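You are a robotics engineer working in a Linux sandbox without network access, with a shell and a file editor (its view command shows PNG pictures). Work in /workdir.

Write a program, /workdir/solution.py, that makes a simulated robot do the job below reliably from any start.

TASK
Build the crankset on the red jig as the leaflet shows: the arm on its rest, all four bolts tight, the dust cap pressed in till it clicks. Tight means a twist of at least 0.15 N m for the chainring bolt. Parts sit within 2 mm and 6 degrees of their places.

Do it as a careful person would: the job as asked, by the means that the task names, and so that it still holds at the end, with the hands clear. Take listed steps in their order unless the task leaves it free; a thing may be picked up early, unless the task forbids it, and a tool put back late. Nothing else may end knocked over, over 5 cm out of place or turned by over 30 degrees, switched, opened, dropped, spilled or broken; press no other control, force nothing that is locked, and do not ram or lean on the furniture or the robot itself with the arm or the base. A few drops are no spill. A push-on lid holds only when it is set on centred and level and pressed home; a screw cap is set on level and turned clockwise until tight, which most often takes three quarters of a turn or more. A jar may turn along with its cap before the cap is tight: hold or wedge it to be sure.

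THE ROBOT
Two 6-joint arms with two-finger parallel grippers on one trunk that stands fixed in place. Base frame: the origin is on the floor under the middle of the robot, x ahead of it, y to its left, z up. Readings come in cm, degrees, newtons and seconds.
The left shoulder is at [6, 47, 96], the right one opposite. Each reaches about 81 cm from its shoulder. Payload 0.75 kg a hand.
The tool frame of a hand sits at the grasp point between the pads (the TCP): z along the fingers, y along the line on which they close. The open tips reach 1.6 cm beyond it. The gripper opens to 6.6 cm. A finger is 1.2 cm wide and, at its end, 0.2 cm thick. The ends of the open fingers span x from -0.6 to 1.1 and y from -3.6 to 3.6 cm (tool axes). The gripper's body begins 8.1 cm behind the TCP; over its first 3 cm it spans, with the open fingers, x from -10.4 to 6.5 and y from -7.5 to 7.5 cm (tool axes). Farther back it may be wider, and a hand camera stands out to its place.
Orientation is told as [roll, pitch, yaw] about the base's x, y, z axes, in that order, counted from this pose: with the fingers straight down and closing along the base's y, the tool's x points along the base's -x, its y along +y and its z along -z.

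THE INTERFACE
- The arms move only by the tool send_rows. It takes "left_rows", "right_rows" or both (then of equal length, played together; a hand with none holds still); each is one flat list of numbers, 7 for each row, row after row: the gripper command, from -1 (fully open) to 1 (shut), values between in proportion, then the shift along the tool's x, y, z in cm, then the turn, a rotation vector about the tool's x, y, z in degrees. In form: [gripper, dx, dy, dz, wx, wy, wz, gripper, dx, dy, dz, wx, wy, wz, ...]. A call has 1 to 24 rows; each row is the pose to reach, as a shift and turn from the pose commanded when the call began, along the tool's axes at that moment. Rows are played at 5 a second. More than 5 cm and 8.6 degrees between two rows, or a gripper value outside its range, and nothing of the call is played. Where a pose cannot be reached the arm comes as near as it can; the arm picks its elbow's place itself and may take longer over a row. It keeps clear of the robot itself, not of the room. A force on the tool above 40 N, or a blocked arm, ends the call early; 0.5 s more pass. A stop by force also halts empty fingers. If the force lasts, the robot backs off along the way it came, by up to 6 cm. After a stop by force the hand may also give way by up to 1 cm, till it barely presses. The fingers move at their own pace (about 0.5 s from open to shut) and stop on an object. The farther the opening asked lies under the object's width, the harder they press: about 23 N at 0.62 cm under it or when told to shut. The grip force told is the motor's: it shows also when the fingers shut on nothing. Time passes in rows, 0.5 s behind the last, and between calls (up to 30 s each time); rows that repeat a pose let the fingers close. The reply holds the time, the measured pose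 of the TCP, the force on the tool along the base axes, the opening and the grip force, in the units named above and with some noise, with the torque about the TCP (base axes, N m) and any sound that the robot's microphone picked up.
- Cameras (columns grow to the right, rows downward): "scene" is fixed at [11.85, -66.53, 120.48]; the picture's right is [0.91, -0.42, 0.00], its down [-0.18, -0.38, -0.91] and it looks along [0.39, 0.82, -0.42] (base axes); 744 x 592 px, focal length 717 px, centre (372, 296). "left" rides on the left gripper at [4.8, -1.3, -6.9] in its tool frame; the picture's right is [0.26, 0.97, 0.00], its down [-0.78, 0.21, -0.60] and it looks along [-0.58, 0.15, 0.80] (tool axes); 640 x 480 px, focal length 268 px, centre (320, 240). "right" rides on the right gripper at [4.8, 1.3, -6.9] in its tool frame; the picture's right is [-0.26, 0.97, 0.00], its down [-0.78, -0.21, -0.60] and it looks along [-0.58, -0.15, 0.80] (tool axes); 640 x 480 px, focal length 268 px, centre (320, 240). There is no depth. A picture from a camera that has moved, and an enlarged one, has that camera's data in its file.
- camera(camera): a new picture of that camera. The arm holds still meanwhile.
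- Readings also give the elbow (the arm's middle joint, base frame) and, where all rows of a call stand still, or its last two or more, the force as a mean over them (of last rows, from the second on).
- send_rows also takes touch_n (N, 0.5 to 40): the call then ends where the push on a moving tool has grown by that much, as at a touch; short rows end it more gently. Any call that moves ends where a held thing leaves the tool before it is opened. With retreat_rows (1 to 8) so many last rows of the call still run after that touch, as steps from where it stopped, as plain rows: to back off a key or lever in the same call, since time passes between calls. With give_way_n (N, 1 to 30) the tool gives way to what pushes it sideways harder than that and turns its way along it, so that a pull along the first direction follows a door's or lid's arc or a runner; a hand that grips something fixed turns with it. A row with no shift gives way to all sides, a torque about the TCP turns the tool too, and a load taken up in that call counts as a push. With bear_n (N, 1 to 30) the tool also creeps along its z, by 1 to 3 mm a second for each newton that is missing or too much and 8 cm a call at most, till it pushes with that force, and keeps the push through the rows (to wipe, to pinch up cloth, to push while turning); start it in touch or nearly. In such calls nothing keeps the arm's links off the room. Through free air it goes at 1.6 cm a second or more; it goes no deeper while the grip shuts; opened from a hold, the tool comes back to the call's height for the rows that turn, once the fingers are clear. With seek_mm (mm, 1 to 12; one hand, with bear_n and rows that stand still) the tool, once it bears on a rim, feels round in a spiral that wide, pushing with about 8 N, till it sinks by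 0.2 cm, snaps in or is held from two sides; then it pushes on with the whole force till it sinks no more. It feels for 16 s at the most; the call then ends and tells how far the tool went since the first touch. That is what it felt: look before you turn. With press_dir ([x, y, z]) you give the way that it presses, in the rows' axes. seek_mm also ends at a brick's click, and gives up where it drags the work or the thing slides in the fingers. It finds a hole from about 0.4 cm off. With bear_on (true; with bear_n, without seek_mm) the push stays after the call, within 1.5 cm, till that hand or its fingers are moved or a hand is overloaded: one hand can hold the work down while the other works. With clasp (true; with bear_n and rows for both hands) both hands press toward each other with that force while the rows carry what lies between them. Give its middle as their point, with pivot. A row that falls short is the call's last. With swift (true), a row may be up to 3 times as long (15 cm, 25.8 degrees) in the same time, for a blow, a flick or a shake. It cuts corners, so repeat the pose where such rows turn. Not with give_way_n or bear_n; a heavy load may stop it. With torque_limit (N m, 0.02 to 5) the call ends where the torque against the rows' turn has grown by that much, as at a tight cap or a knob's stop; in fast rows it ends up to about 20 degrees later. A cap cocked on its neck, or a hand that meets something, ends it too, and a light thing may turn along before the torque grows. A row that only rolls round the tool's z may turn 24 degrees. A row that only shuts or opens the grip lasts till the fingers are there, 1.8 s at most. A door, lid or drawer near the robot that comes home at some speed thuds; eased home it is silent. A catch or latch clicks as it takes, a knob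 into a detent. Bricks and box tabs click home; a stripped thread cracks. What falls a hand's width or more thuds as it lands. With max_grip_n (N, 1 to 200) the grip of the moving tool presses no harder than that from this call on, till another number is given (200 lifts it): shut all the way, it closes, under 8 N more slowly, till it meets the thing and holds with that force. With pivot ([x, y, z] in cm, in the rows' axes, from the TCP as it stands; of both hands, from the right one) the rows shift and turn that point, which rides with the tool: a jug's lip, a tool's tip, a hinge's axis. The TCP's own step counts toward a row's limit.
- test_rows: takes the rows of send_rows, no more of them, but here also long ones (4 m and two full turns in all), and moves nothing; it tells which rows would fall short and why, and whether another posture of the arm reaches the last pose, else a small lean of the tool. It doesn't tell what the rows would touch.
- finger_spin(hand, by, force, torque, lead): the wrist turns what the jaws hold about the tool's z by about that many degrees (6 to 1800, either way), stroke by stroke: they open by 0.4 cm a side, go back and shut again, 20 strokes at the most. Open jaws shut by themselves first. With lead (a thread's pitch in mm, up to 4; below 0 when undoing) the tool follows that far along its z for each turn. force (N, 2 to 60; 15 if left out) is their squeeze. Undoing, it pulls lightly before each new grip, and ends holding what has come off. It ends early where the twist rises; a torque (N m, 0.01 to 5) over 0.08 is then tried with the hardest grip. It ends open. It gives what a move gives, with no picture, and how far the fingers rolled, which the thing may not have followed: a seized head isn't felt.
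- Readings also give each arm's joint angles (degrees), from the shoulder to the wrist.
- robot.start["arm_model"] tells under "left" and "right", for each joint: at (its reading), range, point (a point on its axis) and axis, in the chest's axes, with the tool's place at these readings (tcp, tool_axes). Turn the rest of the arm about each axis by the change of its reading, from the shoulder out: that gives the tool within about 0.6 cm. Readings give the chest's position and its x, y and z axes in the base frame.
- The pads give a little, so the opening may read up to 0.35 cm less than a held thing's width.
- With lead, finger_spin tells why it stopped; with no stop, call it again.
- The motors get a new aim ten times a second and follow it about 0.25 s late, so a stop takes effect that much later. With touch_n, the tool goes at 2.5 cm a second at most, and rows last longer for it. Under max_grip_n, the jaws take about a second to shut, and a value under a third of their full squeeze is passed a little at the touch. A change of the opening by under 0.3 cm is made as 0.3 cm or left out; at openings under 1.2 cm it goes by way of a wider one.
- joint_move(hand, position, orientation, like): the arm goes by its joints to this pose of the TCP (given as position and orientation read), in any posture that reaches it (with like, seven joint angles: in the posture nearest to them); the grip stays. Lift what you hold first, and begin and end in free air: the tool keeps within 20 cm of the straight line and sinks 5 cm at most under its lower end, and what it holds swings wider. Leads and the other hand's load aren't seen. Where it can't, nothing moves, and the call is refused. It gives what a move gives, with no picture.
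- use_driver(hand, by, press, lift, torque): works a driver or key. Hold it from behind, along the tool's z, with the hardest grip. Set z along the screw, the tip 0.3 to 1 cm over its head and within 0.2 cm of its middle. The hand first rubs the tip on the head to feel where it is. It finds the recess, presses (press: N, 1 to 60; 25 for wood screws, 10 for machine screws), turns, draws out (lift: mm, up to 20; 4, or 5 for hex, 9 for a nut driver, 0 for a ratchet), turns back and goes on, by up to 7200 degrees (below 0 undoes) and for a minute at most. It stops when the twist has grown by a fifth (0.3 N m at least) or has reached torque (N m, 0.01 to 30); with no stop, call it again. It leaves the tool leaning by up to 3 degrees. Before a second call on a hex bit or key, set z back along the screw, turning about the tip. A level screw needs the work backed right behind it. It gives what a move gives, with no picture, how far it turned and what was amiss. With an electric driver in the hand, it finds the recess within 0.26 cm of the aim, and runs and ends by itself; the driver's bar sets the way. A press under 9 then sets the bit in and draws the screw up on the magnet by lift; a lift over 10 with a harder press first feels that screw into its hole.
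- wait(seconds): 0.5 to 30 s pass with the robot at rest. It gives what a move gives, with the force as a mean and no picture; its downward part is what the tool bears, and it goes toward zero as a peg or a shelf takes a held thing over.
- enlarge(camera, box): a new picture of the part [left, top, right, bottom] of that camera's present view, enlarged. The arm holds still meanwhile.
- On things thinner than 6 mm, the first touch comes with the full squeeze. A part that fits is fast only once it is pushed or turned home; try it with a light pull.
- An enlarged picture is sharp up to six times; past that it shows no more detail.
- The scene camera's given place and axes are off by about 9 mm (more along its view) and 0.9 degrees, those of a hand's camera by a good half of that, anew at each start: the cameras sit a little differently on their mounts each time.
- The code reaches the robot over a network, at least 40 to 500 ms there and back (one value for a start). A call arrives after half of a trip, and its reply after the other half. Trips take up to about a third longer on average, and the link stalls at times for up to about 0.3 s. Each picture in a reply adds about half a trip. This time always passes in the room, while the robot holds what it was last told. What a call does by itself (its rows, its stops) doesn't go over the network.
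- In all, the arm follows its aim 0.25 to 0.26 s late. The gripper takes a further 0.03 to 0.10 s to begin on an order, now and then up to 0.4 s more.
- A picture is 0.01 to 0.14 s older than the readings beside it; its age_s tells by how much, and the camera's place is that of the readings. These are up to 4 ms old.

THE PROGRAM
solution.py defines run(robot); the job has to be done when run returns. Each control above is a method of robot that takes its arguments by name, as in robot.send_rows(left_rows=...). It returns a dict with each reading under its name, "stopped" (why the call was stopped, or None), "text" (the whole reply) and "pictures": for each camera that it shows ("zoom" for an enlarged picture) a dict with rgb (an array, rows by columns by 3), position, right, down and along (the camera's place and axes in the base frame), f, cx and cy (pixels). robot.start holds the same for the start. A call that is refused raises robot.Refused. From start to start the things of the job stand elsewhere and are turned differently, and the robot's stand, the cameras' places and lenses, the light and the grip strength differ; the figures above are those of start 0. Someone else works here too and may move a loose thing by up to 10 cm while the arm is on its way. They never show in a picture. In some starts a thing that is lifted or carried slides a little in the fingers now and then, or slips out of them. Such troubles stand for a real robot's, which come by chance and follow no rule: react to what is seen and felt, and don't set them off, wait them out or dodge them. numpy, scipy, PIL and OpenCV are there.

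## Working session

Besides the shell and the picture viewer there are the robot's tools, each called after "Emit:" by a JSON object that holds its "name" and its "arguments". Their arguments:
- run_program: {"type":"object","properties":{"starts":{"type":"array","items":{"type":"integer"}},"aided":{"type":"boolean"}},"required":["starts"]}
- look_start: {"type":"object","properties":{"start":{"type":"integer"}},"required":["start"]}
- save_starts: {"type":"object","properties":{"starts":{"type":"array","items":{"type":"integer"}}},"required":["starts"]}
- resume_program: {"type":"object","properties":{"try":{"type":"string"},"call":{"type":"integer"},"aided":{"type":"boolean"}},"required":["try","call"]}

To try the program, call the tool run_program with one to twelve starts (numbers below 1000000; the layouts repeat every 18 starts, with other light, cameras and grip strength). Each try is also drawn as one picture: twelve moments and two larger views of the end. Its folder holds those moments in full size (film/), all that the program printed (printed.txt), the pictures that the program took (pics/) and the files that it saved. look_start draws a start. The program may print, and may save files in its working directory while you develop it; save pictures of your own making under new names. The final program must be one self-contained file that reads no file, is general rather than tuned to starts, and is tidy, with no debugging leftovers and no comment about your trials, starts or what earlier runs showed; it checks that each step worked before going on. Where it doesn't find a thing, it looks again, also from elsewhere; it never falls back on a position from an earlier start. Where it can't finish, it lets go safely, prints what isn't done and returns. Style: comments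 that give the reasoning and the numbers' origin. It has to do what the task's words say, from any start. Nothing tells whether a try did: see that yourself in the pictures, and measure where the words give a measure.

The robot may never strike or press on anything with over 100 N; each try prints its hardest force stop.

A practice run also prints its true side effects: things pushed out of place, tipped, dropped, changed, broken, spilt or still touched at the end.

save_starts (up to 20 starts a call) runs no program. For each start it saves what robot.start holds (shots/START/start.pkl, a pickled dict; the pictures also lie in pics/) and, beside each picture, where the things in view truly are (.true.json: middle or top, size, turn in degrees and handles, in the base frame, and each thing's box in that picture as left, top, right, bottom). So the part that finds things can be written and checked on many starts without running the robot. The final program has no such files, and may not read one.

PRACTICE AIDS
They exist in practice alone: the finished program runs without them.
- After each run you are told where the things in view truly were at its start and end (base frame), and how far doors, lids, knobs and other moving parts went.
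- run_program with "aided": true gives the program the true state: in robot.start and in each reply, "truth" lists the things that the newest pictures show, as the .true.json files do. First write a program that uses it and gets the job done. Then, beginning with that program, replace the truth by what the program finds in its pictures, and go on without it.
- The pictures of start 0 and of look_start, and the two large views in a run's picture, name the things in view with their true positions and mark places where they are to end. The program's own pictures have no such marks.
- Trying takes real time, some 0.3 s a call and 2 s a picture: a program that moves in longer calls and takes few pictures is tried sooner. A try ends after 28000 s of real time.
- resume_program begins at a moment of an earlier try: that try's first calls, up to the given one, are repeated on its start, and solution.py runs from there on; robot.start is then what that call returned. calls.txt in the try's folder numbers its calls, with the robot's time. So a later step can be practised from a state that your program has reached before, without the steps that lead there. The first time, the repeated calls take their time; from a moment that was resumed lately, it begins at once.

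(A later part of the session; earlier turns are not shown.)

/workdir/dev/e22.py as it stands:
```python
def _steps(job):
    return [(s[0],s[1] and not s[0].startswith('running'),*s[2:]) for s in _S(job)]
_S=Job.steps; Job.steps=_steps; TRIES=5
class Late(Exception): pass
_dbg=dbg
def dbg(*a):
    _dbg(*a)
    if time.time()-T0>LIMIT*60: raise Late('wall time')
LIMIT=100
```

```bash
cd /workdir; wc -l src/*.py dev/main.py dev/e22.py; cat src/a_geom.py src/b_kin.py src/c_vision.py
```

```text
    92 src/a_geom.py
    87 src/b_kin.py
   327 src/c_vision.py
   320 src/d_shapes.py
   154 src/e_calib.py
    89 src/f_room.py
   349 src/g_arm.py
   217 src/h_survey.py
   299 src/i_handle.py
   255 src/j_key.py
   429 src/k_job.py
    13 src/z_run.py
    31 dev/main.py
     9 dev/e22.py
  2671 total
import cv2
import numpy as np
from scipy.optimize import least_squares
from scipy.spatial.transform import Rotation

cv2.setNumThreads(1)

# ---------------------------------------------------------------------------------------------
# Geometry.  Lengths are in cm, angles in degrees, poses are 4 x 4 matrices.
# ---------------------------------------------------------------------------------------------

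inv = np.linalg.inv
norm = np.linalg.norm
UP = np.array([0.0, 0.0, 1.0])
FINGERS_DOWN = np.diag([-1.0, 1.0, -1.0, 1.0])  # the tool at roll = pitch = yaw = 0


def shift(x=0.0, y=0.0, z=0.0):
    m = np.eye(4)
    m[:3, 3] = x, y, z
    return m


def turn(axis, angle):
    """Rotation about the x (0), y (1) or z (2) axis."""
    c, s = np.cos(np.radians(angle)), np.sin(np.radians(angle))
    i, j = (axis + 1) % 3, (axis + 2) % 3
    m = np.eye(4)
    m[i, i], m[i, j], m[j, i], m[j, j] = c, -s, s, c
    return m


def flat(x, y, z, yaw=0.0):
    """Pose of a thing that lies level."""
    return shift(x, y, z) @ turn(2, yaw)


def from_steps(v):
    """Pose(s) from [shift, rotation vector]."""
    v = np.asarray(v, float)
    m = np.tile(np.eye(4), v.shape[:-1] + (1, 1))
    m[..., :3, :3] = Rotation.from_rotvec(v[..., 3:], degrees=True).as_matrix()
    m[..., :3, 3] = v[..., :3]
    return m


def to_steps(m):
    return np.r_[m[:3, 3], Rotation.from_matrix(m[:3, :3]).as_rotvec(degrees=True)]


def apply(m, points):
    return np.asarray(points, float) @ m[:3, :3].T + m[:3, 3]


def place_of(m):
    return m[:3, 3].copy()


def yaw_of(m):
    return np.degrees(np.arctan2(m[1, 0], m[0, 0]))


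def tilt_of(m):
    return np.degrees(np.arccos(np.clip(m[2, 2], -1, 1)))


def wrap(angle, period=360.0):
    return (angle + period / 2) % period - period / 2


def polar(radius, angle, z=0.0):
    a = np.radians(angle)
    return np.stack(np.broadcast_arrays(radius * np.cos(a), radius * np.sin(a), z), -1)


def ball(centre, radius):
    return np.asarray(centre) + radius * np.vstack([np.eye(3), -np.eye(3)])


def frame(x_axis, y_axis, z_axis, origin):
    """The nearest proper pose to three rounded axes."""
    u, _, v = np.linalg.svd(np.array([x_axis, y_axis, z_axis], float).T)
    m = shift(*origin)
    m[:3, :3] = u @ v
    return m


def tool_axes(heading, lean):
    """Fingers down, but leaning about their closing line so that they point toward `heading`."""
    return turn(2, heading) @ turn(1, -lean) @ FINGERS_DOWN


# ---------------------------------------------------------------------------------------------
# Kinematics.  Link lengths are those of robot.start["arm_model"].
# ---------------------------------------------------------------------------------------------

LINKS = ((2, (0, 0, 0)), (1, (6, 0, 30)), (1, (20, 0, 0)),
         (0, (10, 0, 0)), (1, (10.5, 0, 0)), (0, (9.47, 0, 0)))
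UPPER_ARM, FOREARM, HAND = np.hypot(6, 30), 30.0, 19.97
KINK = np.arctan2(6, 30)
FLANGE_TO_TOOL = turn(1, 90)


def forward(shoulder, q):
    """Tool pose for waist, shoulder, elbow, forearm roll, wrist pitch and wrist roll."""
    m = shift(*shoulder)
    for (axis, link), angle in zip(LINKS, q - np.array([0, 0, 90, 0, 0, 0])):
        m = m @ turn(axis, angle) @ shift(*link)
    return m @ FLANGE_TO_TOOL


def wrist_of(tool):
    return tool[..., :3, 3] - HAND * tool[..., :3, 2]


def backward(shoulder, tool):
    """The joint angles for a tool pose (or for each of many), elbow up."""
    x, y, z = np.moveaxis(wrist_of(tool) - shoulder, -1, 0)
    waist = np.arctan2(y, x)
    bend = np.arccos(np.clip((x * x + y * y + z * z - UPPER_ARM ** 2 - FOREARM ** 2)
                             / (2 * UPPER_ARM * FOREARM), -1, 1))
    lift = (np.arctan2(np.hypot(x, y), z)
            - np.arctan2(FOREARM * np.sin(bend), UPPER_ARM + FOREARM * np.cos(bend)))
    forearm = Rotation.from_euler("ZY", np.c_[waist.ravel(), np.ravel(lift + bend) - np.pi / 2])
    r = (forearm.inv().as_matrix().reshape(tool.shape[:-2] + (3, 3))
         @ (tool @ FLANGE_TO_TOOL.T)[..., :3, :3])
    s = np.where(r[..., 2, 0] > 0, -1, 1)  # the wrist bends down or up, as rolls the forearm less
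    return np.degrees(np.stack([waist, lift - KINK, bend + KINK,
                                np.arctan2(s * r[..., 1, 0], -s * r[..., 2, 0]),
                                s * np.arccos(np.clip(r[..., 0, 0], -1, 1)),
                                np.arctan2(s * r[..., 0, 1], s * r[..., 0, 2])], -1))


class Model:
    """One arm's geometry: what its joint readings mean, and where its camera sits."""

    def __init__(self, side):
        self.side = side
        self.shoulder = np.array([6.0, 47.0 if side == "left" else -47.0, 96.0])
        self.mount = nominal_mount(side)
        self.gains = np.ones(3, np.float32)
        self.width = 6.6
        self.set_offsets(np.zeros(6))

    def set_offsets(self, offsets):
        """The joints' zeros turn the hand by degrees, yet its tips are read right within mm."""
        q = np.array([0, 10, 80, 0, 90, 0.0])
        self.offsets = offsets
        self.base = self.shoulder + (forward(self.shoulder, q)
                                     - forward(self.shoulder, q + offsets))[:3, 3]

    def set_level(self, rise):
        """Make both arms agree on the table's height."""
        self.base = self.base + rise * UP

    def true_pose(self, q):
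        return forward(self.base, q + self.offsets)

    def joints_for(self, tool):
        return backward(self.base, tool) - self.offsets


def nominal_mount(side):
    """Hand camera in the tool frame, as the pictures' data give it."""
    s = 1 if side == "right" else -1
    return frame((-0.256 * s, 0.967, 0), (-0.776, -0.205 * s, -0.597),
                 (-0.577, -0.153 * s, 0.802), (4.785, 1.265 * s, -6.93))


def read_pose(reply, side):
    m = shift(*reply[side + "_position"])
    m[:3, :3] = Rotation.from_euler("xyz", reply[side + "_orientation"], degrees=True).as_matrix()
    return m @ FINGERS_DOWN


def camera_pose(picture):
    return frame(picture["right"], picture["down"], picture["along"], picture["position"])


# ---------------------------------------------------------------------------------------------
# Seeing.  The metal parts mirror their surroundings, so they are found by their edges: a shape
# is a list of edge points with their directions, which is matched and then fitted to a picture.
# ---------------------------------------------------------------------------------------------


def arc(centre, radius, count, start=0.0, end=360.0):
    a = start + (np.arange(count) + 0.5) * (end - start) / count
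    return np.c_[np.asarray(centre) + polar(radius, a), polar(np.sign(end - start), a + 90)]


def segment(a, b, count, margin=0.1):
    a, b = np.asarray(a, float), np.asarray(b, float)
    t = np.linspace(margin, 1 - margin, count)[:, None] if count != 1 else np.array([[0.5]])
    return np.c_[a + t * (b - a), np.tile((b - a) / norm(b - a), (count, 1))]


def shading(lines):
    """Lines along which shades run, without an edge at a known place; short directions mark them."""
    return np.vstack(lines) * (1, 1, 1, 0.5, 0.5, 0.5)


def rough(lines):
    """Points on a glittering surface, where edges run any way; they have no direction."""
    return np.vstack(lines) * (1, 1, 1, 0, 0, 0)


def is_shading(edges):
    return norm(edges[:, 3:], axis=1) < 0.7


def moved(m, edges):
    return np.c_[apply(m, edges[:, :3]), edges[:, 3:] @ m[:3, :3].T]


def prism(corners, bottom, top, eye, count, margin=0.1):
    """Top edges of an upright prism (corners counter-clockwise), and the foot where it shows."""
    edges = []
    for a, b in zip(corners, np.roll(corners, -1, 0)):
        edges.append(segment((*a[:2], top), (*b[:2], top), count, margin))
        if (eye[0] - a[0]) * (b[1] - a[1]) - (eye[1] - a[1]) * (b[0] - a[0]) > 0:
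            edges.append(segment((*a[:2], bottom), (*b[:2], bottom), count, margin))
    return np.vstack(edges)


def plate(outline, bottom, top, eye):
    """Silhouette of a flat plate (material left of its outline): the foot where a wall shows."""
    shows = ((eye - outline[:, :3]) * np.cross(outline[:, 3:], UP)).sum(1) > 0
    edges = outline.copy()
    edges[:, 2] = np.where(shows, bottom, top)
    return edges


def facing(eye, radius, z, count, half=75):
    """The arc of a circle about the z axis that lies toward `eye`."""
    toward = np.degrees(np.arctan2(eye[1], eye[0]))
    return arc((0, 0, z), radius, count, toward - half, toward + half)


def wall(eye, radius, bottom, top, sides, foot):
    """The two side lines of a cylinder about the z axis, and the near arc of its foot."""
    far = np.hypot(eye[0], eye[1])
    if far < 1.3 * radius:
        return np.zeros((0, 6))
    toward, half = np.degrees(np.arctan2(eye[1], eye[0])), np.degrees(np.arccos(radius / far))
    return np.vstack([segment(polar(radius, a, bottom), polar(radius, a, top), sides, 0.15)
                      for a in (toward - half, toward + half)]
                     + [facing(eye, radius, bottom, foot, half)])


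def unhidden(edges, eye, drums):
    """Leave out the points that lie behind upright cylinders (x, y, radius, bottom, top)."""
    p, keep = edges[:, :3], np.ones(len(edges), bool)
    d = eye - p
    a = (d[:, :2] ** 2).sum(1) + 1e-9
    dz = np.where(np.abs(d[:, 2]) < 1e-9, 1e-9, d[:, 2])
    for x, y, radius, bottom, top in drums:
        o = p[:, :2] - (x, y)
        b = (o * d[:, :2]).sum(1)
        room = b * b - a * ((o * o).sum(1) - (radius - 0.01) ** 2)
        root = np.sqrt(np.maximum(room, 0))
        t0, t1 = (bottom + 0.01 - p[:, 2]) / dz, (top - 0.01 - p[:, 2]) / dz
        enter = np.maximum.reduce([(-b - root) / a, np.minimum(t0, t1), 0 * a])
        keep &= (room <= 0) | (enter >= np.minimum((-b + root) / a, np.maximum(t0, t1)))
    return edges[keep]


def behind(points, eye, body, margin=0.0):
    """Which points a convex body hides.  A body: outward normals, and a point on each face."""
    normals, anchors = (np.array(part, float) for part in body)
    room = (normals * anchors).sum(1) + margin - points @ normals.T
    rate = (eye - points) @ normals.T
    t = room / np.where(np.abs(rate) < 1e-9, 1e-9, rate)
    return np.where(rate < 0, t, 0).max(-1).clip(0) < np.where(rate >= 0, t, 1).min(-1)


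def finger_bodies(width):
    return [([(0, 0, 1), (0, -s, -0.097), (0, s, 0.45), (1, 0, 0.215), (-1, 0, 0.352)],
             [(0, 0, 1.6), (0, s * width / 2, 1.6), (0, s * (width / 2 + 0.25), 1.6),
              (0.8, 0, 1.6), (-0.15, 0, 1.6)]) for s in (1, -1)]


def sample(image, at, border=cv2.BORDER_REPLICATE):
    at = at.astype(np.float32)
    if at.ndim == 2:
        return sample(image, at[:, None], border)[:, 0] if len(at) else image[:0, 0]
    return np.concatenate([cv2.remap(image, at[i:i + 30000, :, 0], at[i:i + 30000, :, 1],
                                     cv2.INTER_LINEAR, borderMode=border)
                           for i in range(0, len(at), 30000)])


class View:
    """A hand camera's picture, with the arm's joint angles when it was taken."""

    def __init__(self, arm, picture):
        self.arm, self.width = arm, arm.width
        self.rgb = np.asarray(picture["rgb"])
        self.f = picture["f"]
        self.centre = np.array([picture["cx"], picture["cy"]]) - 0.5
        self.size = np.array(self.rgb.shape[1::-1])
        self.q = backward(arm.shoulder, camera_pose(picture) @ inv(nominal_mount(arm.side)))
        # The square root evens out edges in light and in shade.
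        self.image = cv2.GaussianBlur(np.sqrt(self.rgb.astype(np.float32) / 255), (0, 0), 0.8)
        self.flows = {}

    @property
    def tool(self):
        return self.arm.true_pose(self.q)

    @property
    def camera(self):
        return self.tool @ self.arm.mount

    def project(self, in_camera):
        return self.centre + self.f * in_camera[..., :2] / np.maximum(in_camera[..., 2:], 0.3)

    def pixels(self, points):
        p = np.asarray(points, float)
        return self.project(apply(inv(self.camera), p.reshape(-1, 3))).reshape(p.shape[:-1] + (2,))

    def on_level(self, pixels, z):
        """Where the rays through these pixels meet the level z."""
        c, p = self.camera, (np.asarray(pixels, float) - self.centre) / self.f
        rays = np.concatenate([p, np.ones(p.shape[:-1] + (1,))], -1) @ c[:3, :3].T
        return c[:3, 3] + rays * ((z - c[2, 3]) / np.minimum(rays[..., 2:], -1e-3))

    def shows(self, points, margin=0.04):
        """Which of these points lie in the picture and not behind a finger."""
        u = self.pixels(points)
        seen = np.all((u > 3) & (u < self.size - 4), -1)
        for body in finger_bodies(self.width):
            seen &= ~behind(apply(inv(self.tool), points), self.arm.mount[:3, 3], body, margin)
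        return seen

    def trace(self, m, edges):
        """Pixels and picture normals of edge points whose frame is m in the camera's."""
        u = self.project(apply(m, edges[:, :3]))
        d = self.project(apply(m, edges[:, :3] + 0.01 * edges[:, 3:])) - u
        d /= norm(d, axis=1)[:, None] + 1e-12
        return u, np.c_[d[:, 1], -d[:, 0]]

    def edges_of(self, shape, pose):
        edges = shape(apply(inv(pose), self.camera[:3, 3]))
        return edges[self.shows(apply(pose, edges[:, :3]))]

    def scale(self, point):
        """Pixels to the cm at that point."""
        return self.f / max(apply(inv(self.camera), point)[2], 1.0)

    def tolerance(self, pose):
        """Within how many pixels an edge of a thing at this pose counts as found."""
        return max(0.8, 0.012 * self.scale(pose[:3, 3]))

    def flow(self, blur):
        """Edge direction at each pixel (as a doubled angle), the same for weak and strong edges."""
        if blur not in self.flows:
            if 0 not in self.flows:
                gx, gy = (cv2.Sobel(self.image, -1, *k, scale=1 / 8) for k in ((1, 0), (0, 1)))
                xx, xy, yy = (gx * gx).sum(2), (gx * gy).sum(2), (gy * gy).sum(2)
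                grain = 6 * np.median((xx + yy)[::4, ::4]) + 4e-5
                self.flows[0] = np.dstack([xx - yy, 2 * xy]) / (xx + yy + grain)[..., None]
            if blur:
                self.flows[blur] = cv2.GaussianBlur(self.flows[0], (0, 0), blur)
        return self.flows[blur]

    def nearest_edges(self, u, n, reach, image=None):
        """The strongest step within `reach` pixels along each normal; near ones count more."""
        s = np.arange(-np.ceil(reach) - 1.5, np.ceil(reach) + 1.51, 0.5)
        v = sample(self.image if image is None else image, u[:, None] + n[:, None] * s[:, None])
        g = (v[:, 4:] - v[:, :-4]) / 2
        g = norm(g, axis=2) if g.ndim == 3 else np.maximum(g, 0)
        s, rows = s[2:-2], np.arange(len(u))
        peaks = (g[:, 1:-1] >= g[:, :-2]) & (g[:, 1:-1] >= g[:, 2:])
        k = np.argmax(peaks * np.sqrt(g[:, 1:-1]) * np.exp(-0.5 * (s[1:-1] / reach) ** 2), 1) + 1
        a, b, c = g[rows, k - 1], g[rows, k], g[rows, k + 1]
        off = s[k] + 0.5 * np.clip(0.5 * (a - c) / np.minimum(a - 2 * b + c, -1e-9), -1, 1)
        found = u + n * off[:, None]
        along = (sample(self.flow(0), found) * doubled(n)).sum(1)
        return found, peaks[rows, k - 1] & (along > 0.35)


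def doubled(n):
    return np.stack([n[..., 0] ** 2 - n[..., 1] ** 2, 2 * n[..., 0] * n[..., 1]], -1)


def likeness(view, edges, poses, blur):
    """For each of many poses, how well the picture's edges run along the shape's (-1 to 1)."""
    m = (inv(view.camera) @ poses).astype(np.float32)
    e = edges.astype(np.float32)
    p = e[:, :3] @ m[:, :3, :3].transpose(0, 2, 1) + m[:, None, :3, 3]
    t = e[:, 3:] @ m[:, :3, :3].transpose(0, 2, 1)
    d = t[..., :2] * p[..., 2:] - p[..., :2] * t[..., 2:]
    d /= np.sqrt(d[..., :1] ** 2 + d[..., 1:] ** 2) + 1e-9
    seen = sample(view.flow(blur), view.project(p), cv2.BORDER_CONSTANT)
    return -(seen * doubled(d)).sum((1, 2)) / max(len(edges), 1)


def climb(score, spread, count=500, rounds=6):
    """Cross-entropy search: draw around the best guesses so far.  score(guesses, 0..1)."""
    rng, spread = np.random.default_rng(0), np.asarray(spread, float)
    guesses = rng.normal(size=(3 * count, len(spread))) * spread
    guesses[0] = 0
    for i in range(rounds):
        best = guesses[np.argsort(-score(guesses, i / rounds))[:30]]
        scatter = 0.4 * np.cov(best.T) + np.diag(spread ** 2) * 1e-4 + 1e-12 * np.eye(len(spread))
        noise = rng.normal(size=(count, len(spread))) @ np.linalg.cholesky(scatter).T
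        guesses = np.vstack([best, best[rng.integers(30, size=count)] + noise])
    return guesses[np.argmax(score(guesses, 0.999))]


class Fit:
    """A shape's pose, the share of its edge points that were found, and those points."""

    def __init__(self, pose, share, seen, sights):
        self.pose, self.share, self.seen, self.sights = pose, share, seen, sights


def fit(views, shape, pose, spread, reaches=(4, 3, 2, 2), prior=None, image=None):
    """Draw a shape onto the nearest edges.  spread: how far it may leave `prior`, in its axes."""
    prior, weight = pose if prior is None else prior, 1 / np.asarray(spread, float) ** 2
    for reach in reaches:
        sights, total = [], 0
        for view in views:
            edges = view.edges_of(shape, pose)
            edges = edges[~is_shading(edges)]
            total += len(edges)
            if len(edges):
                u, n = view.trace(inv(view.camera) @ pose, edges)
                found, ok = view.nearest_edges(u, n, reach, image)
                sights.append((view, edges[ok, :3], found[ok], n[ok]))
        for _ in range(4):
            h, g, near = np.diag(weight), weight * to_steps(inv(prior) @ pose), 0
            for view, points, found, n in sights:
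                m = inv(view.camera) @ pose
                p = apply(m, points)
                miss = ((view.project(p) - found) * n).sum(1)
                pull = (view.f / p[:, 2:]
                        * np.c_[n, -(n * p[:, :2]).sum(1) / p[:, 2]]) @ m[:3, :3]
                j = np.c_[pull, np.radians(np.cross(points, pull))]
                # Neighbouring points err alike, so all of them count as some 30 free ones.
                sigma = max(0.5, reach / 4)
                w = min(1, 30 / max(len(miss), 1)) / (sigma ** 2 + miss ** 2)
                h, g = h + j.T @ (w[:, None] * j), g + j.T @ (w * miss)
                near += (np.abs(miss) < view.tolerance(pose)).sum()
            pose = pose @ from_steps(-np.linalg.solve(h, g))
    return Fit(pose, near / max(total, 1), total, sights)


def shaded_share(view, shape, pose):
    """The share for a shape with shading, scaled to match that of a shape with edges alone.

    A table's rim has shades as well, but all of one direction; so those across must show too.
    On a thread the edges' mean strength is 0.6 and more, on the bare table 0.1 to 0.3.
    """
    edges = view.edges_of(shape, pose)
    u, n = view.trace(inv(view.camera) @ pose, edges)
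    keep = n.any(1)
    if keep.sum() < 8:
        return 0.0
    glitter = 1.0 if keep.all() else min(1.0, norm(sample(view.flow(0), u[~keep]), axis=1).mean() / 0.65)
    edges, u, n = edges[keep], u[keep], n[keep]
    found, ok = view.nearest_edges(u, n, 2)
    hit = np.where(is_shading(edges), (sample(view.flow(2), u) * doubled(n)).sum(1) > 0.4,
                   ok & (norm(found - u, axis=1) < view.tolerance(pose)))
    across = doubled(n) @ doubled(n)[hit].sum(0) < 0
    return 1.4 * glitter * np.sqrt(hit.mean() * hit[across].sum() / max(across.sum(), 10))


def find(view, shape, guess, spread, prior_spread=None, count=500):
    """Search about a guess, then fit.  The shape is searched in all axes with a spread."""
    spread = np.asarray(spread, float)
    edges = view.edges_of(shape, guess)
    if len(edges) < 8:
        return Fit(guess, 0.0, len(edges), [])
    edges = edges[::max(1, len(edges) // 110)]
    coarse = 4 if view.scale(guess[:3, 3]) * spread[:2].max() > 12 else 2

    def score(steps, stage):
        blur = (coarse, 2, 1)[int(3 * stage)]
        return (likeness(view, edges, guess @ from_steps(steps), blur)
                - 0.002 * ((steps / spread) ** 2).sum(1))

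    pose = guess @ from_steps(climb(score, spread, count))
    return fit([view], shape, pose, spread if prior_spread is None else prior_spread,
               (3, 2, 2), guess)


def scan(view, shape, guess, radius, yaws=(0,), keep=3):
    """The likeliest level poses within `radius` of a guess, best first."""
    step = 2.5 / view.scale(guess[:3, 3])
    line = np.arange(-radius, radius + step, step)
    grid = np.stack(np.meshgrid(line, line), -1).reshape(-1, 2)
    moves = from_steps(np.c_[grid, np.zeros((len(grid), 4))])
    scores = []
    for yaw in yaws:
        pose = guess @ turn(2, yaw)
        edges = shape(apply(inv(pose), view.camera[:3, 3]))
        scores.append(likeness(view, edges[::max(1, len(edges) // 60)], moves @ pose, 2))
    scores, poses = np.array(scores), []
    for _ in range(keep):
        k, i = np.unravel_index(np.argmax(scores), scores.shape)
        poses.append(moves[i] @ guess @ turn(2, yaws[k]))
        alike = np.abs(wrap(np.array(yaws) - yaws[k])) < 45
        scores[np.ix_(alike, norm(grid - grid[i], axis=1) < max(0.3, 3 * step))] = -1
    return poses
```

```bash
cd /workdir; cat src/j_key.py src/z_run.py; cat dev/main.py dev/e22.py dev/mk.sh
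```

```text
# ---------------------------------------------------------------------------------------------
# The hex key.  Only the right arm reaches its holder and only the left one the jig, so it is
# handed over: the right hand takes the handle's end from the side, the left its middle.  The left
# hand leans, so that its camera sees the tip past the handle and so that it reaches farther.
# ---------------------------------------------------------------------------------------------

HANDLE = shift(z=HANDLE_HEIGHT)
RIGHT_ON_KEY = grasp_at(np.array([-2.3, 0, 10.45]), 0, 82)
LEFT_ON_KEY = [shift(0.3) @ HANDLE @ tool_axes(180, lean) @ shift(-0.32, 0, -0.9)
               for lean in range(22, 33, 2)]
TIP_ROW = 36  # any higher in the picture, a bolt's head is cut off; lower, the handle hides it
MEETING = flat(32, 1, TABLE + 11, 68)  # easy for both arms, and the tip clears the crankset
KEY_OPENING = KEY.width + 2.0
# The key has 6 degrees of play either way.  Once a head is seated, its twist grows by some
# 0.005 N m a degree.  Friction and side loads blur the reading by up to 0.1 N m.
KEY_PLAY, TWIST_STEPS = 6.5, np.arange(7, 57, 7)
TWIST = 0.3  # N m, twice what is asked


def swung(tool, point, angle, height):
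    """A tool pose turned about the upright through `point` (tool frame), and raised."""
    axis = shift(*apply(tool, point))
    return raised(axis @ turn(2, angle) @ inv(axis) @ tool, height)


class Mechanic(Handler):
    def __init__(self, robot):
        super().__init__(robot)
        self.board = self.left_to_right = None
        self.key_is_out = False

    def has_key(self, arm):
        return arm.load is not None and arm.load.kind is KEY

    def take_key(self):
        arm, stand = self.right, self.board @ KEY_STAND
        self.park(self.left)
        if arm.bend > 0:
            self.park(arm)
            arm.bend = -1
            arm.anchor(LEVEL_HAND)
        target = stand @ RIGHT_ON_KEY
        arm.go(raised(target, 8), raised(target, 3.5), opening=KEY_OPENING)
        arm.go(raised(target, 2), raised(target, 1), target, pace=1.5)
        arm.grip(0)
        dbg("  key gripped", arm.miss(target, TIP), arm.width)  # DEV
        if not self.holds(arm, KEY):
            raise Mishap("the hex key is not in the fingers")
        arm.load, arm.held, self.key_is_out = Part(KEY, stand), inv(arm.tool) @ stand, True
        arm.go(raised(arm.tool, 2), raised(arm.tool, 6), raised(arm.tool, 10), pace=1.5, free=False)

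    def see_key(self, guess, spread):
        """The key's pose, as the left camera sees it."""
        view = self.left.look()
        found = find(view, about(key_shape, HANDLE), guess @ HANDLE,
                     (spread, spread, spread, 1, 1.5, 1.5), count=1200)
        show("key", view, (key_shape, found.pose @ inv(HANDLE)))  # DEV
        dbg("  key", found.share, to_steps(inv(guess @ HANDLE) @ found.pose))  # DEV
        if found.share < 0.4:
            raise Mishap("the hex key is not to be seen")
        return found.pose @ inv(HANDLE)

    def pass_key(self, giver, taker, key, grasp):
        """The taker comes along its fingers; the giver lets go only when the taker holds."""
        taker.go(key @ grasp @ shift(z=-2), key @ grasp, pace=1.5)
        taker.grip(0)
        dbg("  passed", to_steps(inv(taker.tool) @ key @ grasp), taker.width)  # DEV
        if not self.holds(taker, KEY):
            raise Mishap("the hex key was not handed over")
        # The pads square the handle, but leave it where it was along them.
        off = to_steps(inv(taker.tool) @ key @ grasp) * (1, 0, 1, 0, 1, 0)
        taker.load, taker.held, giver.load = giver.load, from_steps(off) @ inv(grasp), None
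        giver.grip(KEY_OPENING)
        giver.go(giver.tool @ shift(z=-2), giver.tool @ shift(z=-5), pace=2, free=False)

    def key_to_left(self):
        """The left hand takes the key with the lean at which its camera sees the tip best."""
        left, right = self.arms
        if not self.has_key(right):
            raise Unreachable("the hex key is not at hand")
        (f, centre), tips = left.lens, inv(np.array(LEFT_ON_KEY) @ left.mount)[:, :3, 3]
        grasp = LEFT_ON_KEY[np.argmin(np.abs(centre[1] + f * tips[:, 1] / tips[:, 2] - TIP_ROW))]
        right.go(MEETING @ inv(right.held))
        key = right.tool @ right.held
        left.go(raised(key @ grasp @ shift(z=-7), 3), key @ grasp @ shift(z=-7), opening=KEY_OPENING)
        key = self.see_key(key, 0.6)
        left.go(key @ grasp @ shift(z=-5))
        key = self.see_key(key, 0.15)
        self.left_to_right = right.tool @ right.held @ inv(key)
        self.pass_key(right, left, key, grasp)
        right.go(right.tool @ shift(z=-6))

    def see_head(self, view, bolt, heights=(0.0,)):
        """The pose of a bolt at one of these heights over `bolt`, x toward a corner of its recess."""
        found = max((find(view, crown_shape, raised(bolt, z), (0.13, 0.13, 0.01, 0.1, 0.1, 0.01))
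                     for z in heights), key=lambda f: f.share)
        dbg("  crown", found.share)  # DEV
        if found.share < 0.3:  # glare may wipe out much of its rim
            raise Mishap("a bolt's head is not to be seen")
        poses = np.array([found.pose @ turn(2, yaw) for yaw in range(0, 60, 3)])
        scores = [likeness(view, view.edges_of(recess_shape, pose), pose[None], 1)[0] for pose in poses]
        found = fit([view], lambda eye: np.vstack([head_shape(eye), recess_shape(eye)]),
                    poses[np.argmax(scores)], (0.03, 0.03, 0.003, 0.1, 0.1, 3), (3, 2, 2))
        dbg("  head", found.share, max(scores), found.pose[:3, 3] - bolt[:3, 3], "phase", yaw_of(found.pose) % 60)  # DEV
        return flat(*found.pose[:3, 3], yaw_of(found.pose))

    def see_tip(self, view):
        """The key sways in the fingers, about the pads."""
        arm = self.left
        pads = inv(arm.held) @ PADS
        found = find(view, about(key_shape, pads), view.tool @ PADS, (0.005, 0.005, 0.005, 0.5, 0.8, 0.01))
        dbg("  tip", found.share, to_steps(inv(view.tool @ PADS) @ found.pose))  # DEV
        if found.share > 0.4:
            arm.held = inv(view.tool) @ found.pose @ inv(pads)

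    def key_on(self, bolt):
        """Of the key's six poses on a bolt's head, the one from which it turns far and with ease."""
        arm = self.left
        keys = [bolt @ flat(0, 0, BOLT_LENGTH, yaw) for yaw in range(0, 360, 60)]
        tools = np.array([[key @ turn(2, -a) @ inv(arm.held) for a in (0, *TWIST_STEPS)] for key in keys])
        cost = np.maximum.accumulate(arm.strain(tools, 1.0), 1)[:, 2:] - 0.25 * TWIST_STEPS[1:]
        if not np.isfinite(cost.min()):
            raise Unreachable("the hex key does not reach a bolt")
        return keys[np.argmin(cost.min(1))]

    def aim_key(self, part, spin=0.0, anew=False):
        """Hold the tip beside a bolt's head, away from the crank's arm; measure both in one picture."""
        arm, key = self.left, self.key_on(part.pose @ turn(2, spin))
        sides = np.array([key @ shift(0, y, 0.6) for y in (-1.15, 1.15)])
        side = sides[np.argmax(clearance(self.room(part), np.zeros((1, 4)), sides).clip(0, 1.1))]
        arm.travel(self.room(), raised(side, 1.2) @ inv(arm.held), side @ inv(arm.held))
        if anew:
            self.look_at_load(arm, self.view_of_load(arm))
        view = arm.zoom(np.vstack([ball(key[:3, 3], 1.1), ball(apply(arm.tool @ arm.held, UP), 1.2)]))
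        part.pose = self.see_head(view, part.pose)
        self.see_tip(view)
        show("aim", view, (key_shape, view.tool @ arm.held), (head_shape, part.pose), (recess_shape, part.pose))  # DEV
        return flat(*apply(part.pose, BOLT_LENGTH * UP),
                    yaw_of(key) + wrap(yaw_of(part.pose) + spin - yaw_of(key), 60))

    def seat_key(self, part, inward):
        """Tap the key into a bolt's recess, 0.38 cm deep.  A picture leaves the head's place along
        the line of sight open; a touch on the spider beside it, 0.8 cm lower, tells that."""
        arm = self.left
        part.pose = raised(part.pose, TABLE + BOLT_SEAT - part.pose[2, 3])
        self.aim_key(part, anew=True)
        ledge = shift(*(1.45 * inward + (SHANK_LENGTH - BOLT_LENGTH) * UP)) @ self.key_on(part.pose)
        arm.travel(self.room(), raised(ledge, 1.8) @ inv(arm.held))
        arm.go(raised(ledge, 0.7) @ inv(arm.held), pace=1.0)
        depth = Tapper(arm, ledge @ inv(arm.held), arm.held[:3, 3]).feel(0.4)
        dbg("  felt", depth, "tilt", tilt_of(arm.tool @ arm.held))  # DEV
        if abs(depth) > 0.5:
            raise Mishap("the hex key has not found the spider")
        part.pose = raised(part.pose, -depth)
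        for spin in (0, 0, 6, -6, 18, -18, 30):
            mouth = self.aim_key(part, spin)
            arm.go(raised(mouth, 0.6) @ inv(arm.held), pace=1.0)
            tapper = Tapper(arm, mouth @ inv(arm.held), arm.held[:3, 3])
            if any(tapper.tap(0.3, 0.5)[2] > 0.2 for _ in range(6)):
                return
        raise Mishap("the hex key does not go into a bolt")

    def twist_key(self):
        """Turn the seated key step by step; gives the twist reached and how far the bolt went.

        The last wrist joint bears the twist, less by the cosine of the hand's lean.  A handle that
        pries the fingers apart tells as much: that takes the grip (over 20 N) times 1 cm of pad.
        """
        arm, start, width, twists = self.left, self.left.tool, self.left.width, [0.0]
        poses = np.array([swung(start, arm.held[:3, 3], -angle, -0.25) for angle in TWIST_STEPS])
        poses = poses[np.isfinite(np.maximum.accumulate(arm.strain(poses, 0.5)))]
        for aim in arm.commands(poses)[0]:
            arm.send([aim] * 3)
            twists.append(np.dot(arm.reply["left_ft_torque"], arm.tool[:3, 2]) / start[2, 2])
            dbg("   twist", twists[-1], "w", arm.width, "yaw", yaw_of(arm.tool @ arm.held), "lag", backward(arm.shoulder, aim)[5] - arm.q[5], -arm.miss(start, arm.held[:3, 3])[:3], TRUTH(apply(start, arm.held[:3, 3]))[:1])  # DEV
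            if arm.width > width + 0.15:
                twists += [TWIST] * 2
            if np.mean(twists[-2:]) >= TWIST:
                break
        return np.mean(twists[-2:]), max(arm.miss(start, TIP)[3] - KEY_PLAY, 0)

    def draw_key(self, part):
        """Under the least twist the key binds, and would lift the crankset off the jig.  So it is
        rocked about the middle of its play as it rises, and a picture has to show it free."""
        arm, start, tip = self.left, self.left.tool, self.left.held[:3, 3]
        for middle in KEY_PLAY + np.array([0, 2, -2, 4, -4]):
            rows = ([(middle / 2, 0), (middle, 0)]
                    + [(middle + 2.5 * (-1) ** (k // 2), 0.05 * k) for k in range(12)]
                    + [(middle, 0.8), (middle, 1.1)])
            arm.send(arm.commands([swung(start, tip, *row) for row in rows])[0])
            view = arm.zoom(ball(apply(part.pose, BOLT_LENGTH * UP), 1.7))
            down, up = (find(view, crown_shape, raised(part.pose, z), (0.06, 0.06, 0.03, 0.1, 0.1, 0.01))
                        for z in (0, arm.tool[2, 3] - start[2, 3]))
            show("out", view, (crown_shape, down.pose), (crown_shape, up.pose))  # DEV
            dbg("   out", down.share, up.share, TRUTH(part.pose[:3, 3])[:1])  # DEV
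            if up.share < max(down.share, 0.35):
                return
            arm.go(swung(start, tip, middle, 0.1), pace=0.3, free=False)
        arm.load = None
        arm.grip(KEY_OPENING)
        raise Unreachable("the hex key is stuck in a bolt")

    def key_to_right(self):
        left, right = self.arms
        if not self.has_key(left):
            return
        meeting = inv(self.left_to_right) @ MEETING
        left.travel(self.room(), meeting @ inv(left.held))
        self.look_at_load(left, self.view_of_load(left))
        key = self.left_to_right @ left.tool @ left.held
        right.go(key @ RIGHT_ON_KEY @ shift(z=-5), opening=KEY_OPENING)
        self.pass_key(left, right, key, RIGHT_ON_KEY)
        key = self.see_key(inv(self.left_to_right) @ right.tool @ right.held, 0.15)
        right.held = inv(right.tool) @ self.left_to_right @ key

    def return_key(self):
        arm, stand = self.right, self.board @ KEY_STAND
        if not self.key_is_out:
            return
        if not self.has_key(arm):
            raise Unreachable("the hex key is not in the right hand")
        self.park(self.left)
        home = stand @ inv(arm.held)
        arm.go(raised(home, 10), raised(home, HOLDER_DEPTH + 1))
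        for aside in [np.zeros(3)] * 3 + list(polar(0.1 * np.sqrt(np.arange(2, 20)), 137.5 * np.arange(18))):
            over = shift(*aside) @ raised(home, HOLDER_DEPTH)
            arm.go(raised(over, 0.6), raised(over, -0.8), pace=0.4, free=False)
            miss = arm.miss(raised(over, -0.8), arm.held[:3, 3])
            dbg("  key tap", miss)  # DEV
            if miss[2] > -0.35:
                break
        else:
            raise Mishap("the hex key does not go into its holder")
        arm.go(raised(home, 0.3), pace=1.0, free=False)
        arm.load, self.key_is_out = None, False
        arm.grip(KEY_OPENING)
        arm.go(raised(arm.tool, 3), raised(arm.tool, 6), free=False)

    def abandon_key(self):
        """A key that will not go back is let go with its tip on the table or the empty board."""
        for arm in filter(self.has_key, self.arms):
            self.use(arm)
            if arm is self.left:
                places, cost = self.spots(Part(BOLT, np.eye(4)), [arm])
            else:
                places, cost = self.board @ shift(2, 0, BOARD_TOP)[None], np.zeros(1)
            tools = places[:, None] @ np.array([turn(2, a) @ inv(arm.held) for a in range(0, 360, 15)])
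            cost = cost[:, None] + arm.strain(tools)
            target = tools[np.unravel_index(np.argmin(cost), cost.shape)]
            arm.go(raised(target, 9), raised(target, 2), target, pace=2)
            arm.load = None
            arm.grip(6.6)
            arm.go(arm.tool @ shift(z=-4), free=False)


def run(robot):
    job = Job(robot)
    steps, undone = job.steps(), []
    for i, (text, vital, *step) in enumerate(steps):
        try:
            job.persist(*step)
        except Mishap as mishap:
            print(f"Giving up on {text}: {mishap}.")
            undone += [later[0] for later in steps[i:]] if vital else [text]
            if vital:
                break
    job.withdraw()
    print("Not done: " + "; ".join(undone) + "." if undone else "The crankset is built.")
import traceback
KINDS=[f for k in(NUT,SPACER,BOLT,CAP,SMALL_RING,LARGE_RING,CRANK,KEY) for f in k.forms]
class Pk(pickle.Pickler):
    def persistent_id(s,o):
        if isinstance(o,Kind): return ('k',KINDS.index(o))
        if isinstance(o,Log): return ('r',0)
        if isinstance(o,dict) and 'left_position' in o: return ('y',0)
        for c in (Job,Arm,Part):
            if o is c: return ('c',c.__name__)
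class Un(pickle.Unpickler):
    def persistent_load(s,p): return KINDS[p[1]] if p[0]=='k' else ROBOT if p[0]=='r' else ROBOT.start if p[0]=='y' else globals()[p[1]]
def run(robot):
    robot=Log(robot); first=0
    try:
        job=Job(robot)
        if RESUME: job,first=Un(open(RESUME,'rb')).load()
        steps=job.steps(); i=first
        try:
            for i in ORDER(job,steps,first):
                Pk(open('ck%02d_%d.pkl'%(i,robot.n),'wb')).dump((job,i)); dbg('==',i,steps[i][0]); robot.save()
                try: job.persist(*steps[i][2:])
                except Mishap as e:
                    if steps[i][1]: raise
                    print('SKIP',steps[i][0],e); dbg('SKIP',e)
            print('DONE')
        except Mishap as e: print('GIVE UP at',steps[i][0],e); dbg('GIVE UP',e)
        job.withdraw(); dbg('END')
    except Exception: print(traceback.format_exc()[-900:])
    finally: robot.save()
def ORDER(job,steps,first): return range(first,len(steps))
RESUME=None
def _steps(job):
    return [(s[0],s[1] and not s[0].startswith('running'),*s[2:]) for s in _S(job)]
_S=Job.steps; Job.steps=_steps; TRIES=5
class Late(Exception): pass
_dbg=dbg
def dbg(*a):
    _dbg(*a)
    if time.time()-T0>LIMIT*60: raise Late('wall time')
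LIMIT=100
#!/bin/bash
cd /workdir; cat src/[a-y]_*.py dev/log.py "$@" > solution.py; python3 -m py_compile solution.py
```

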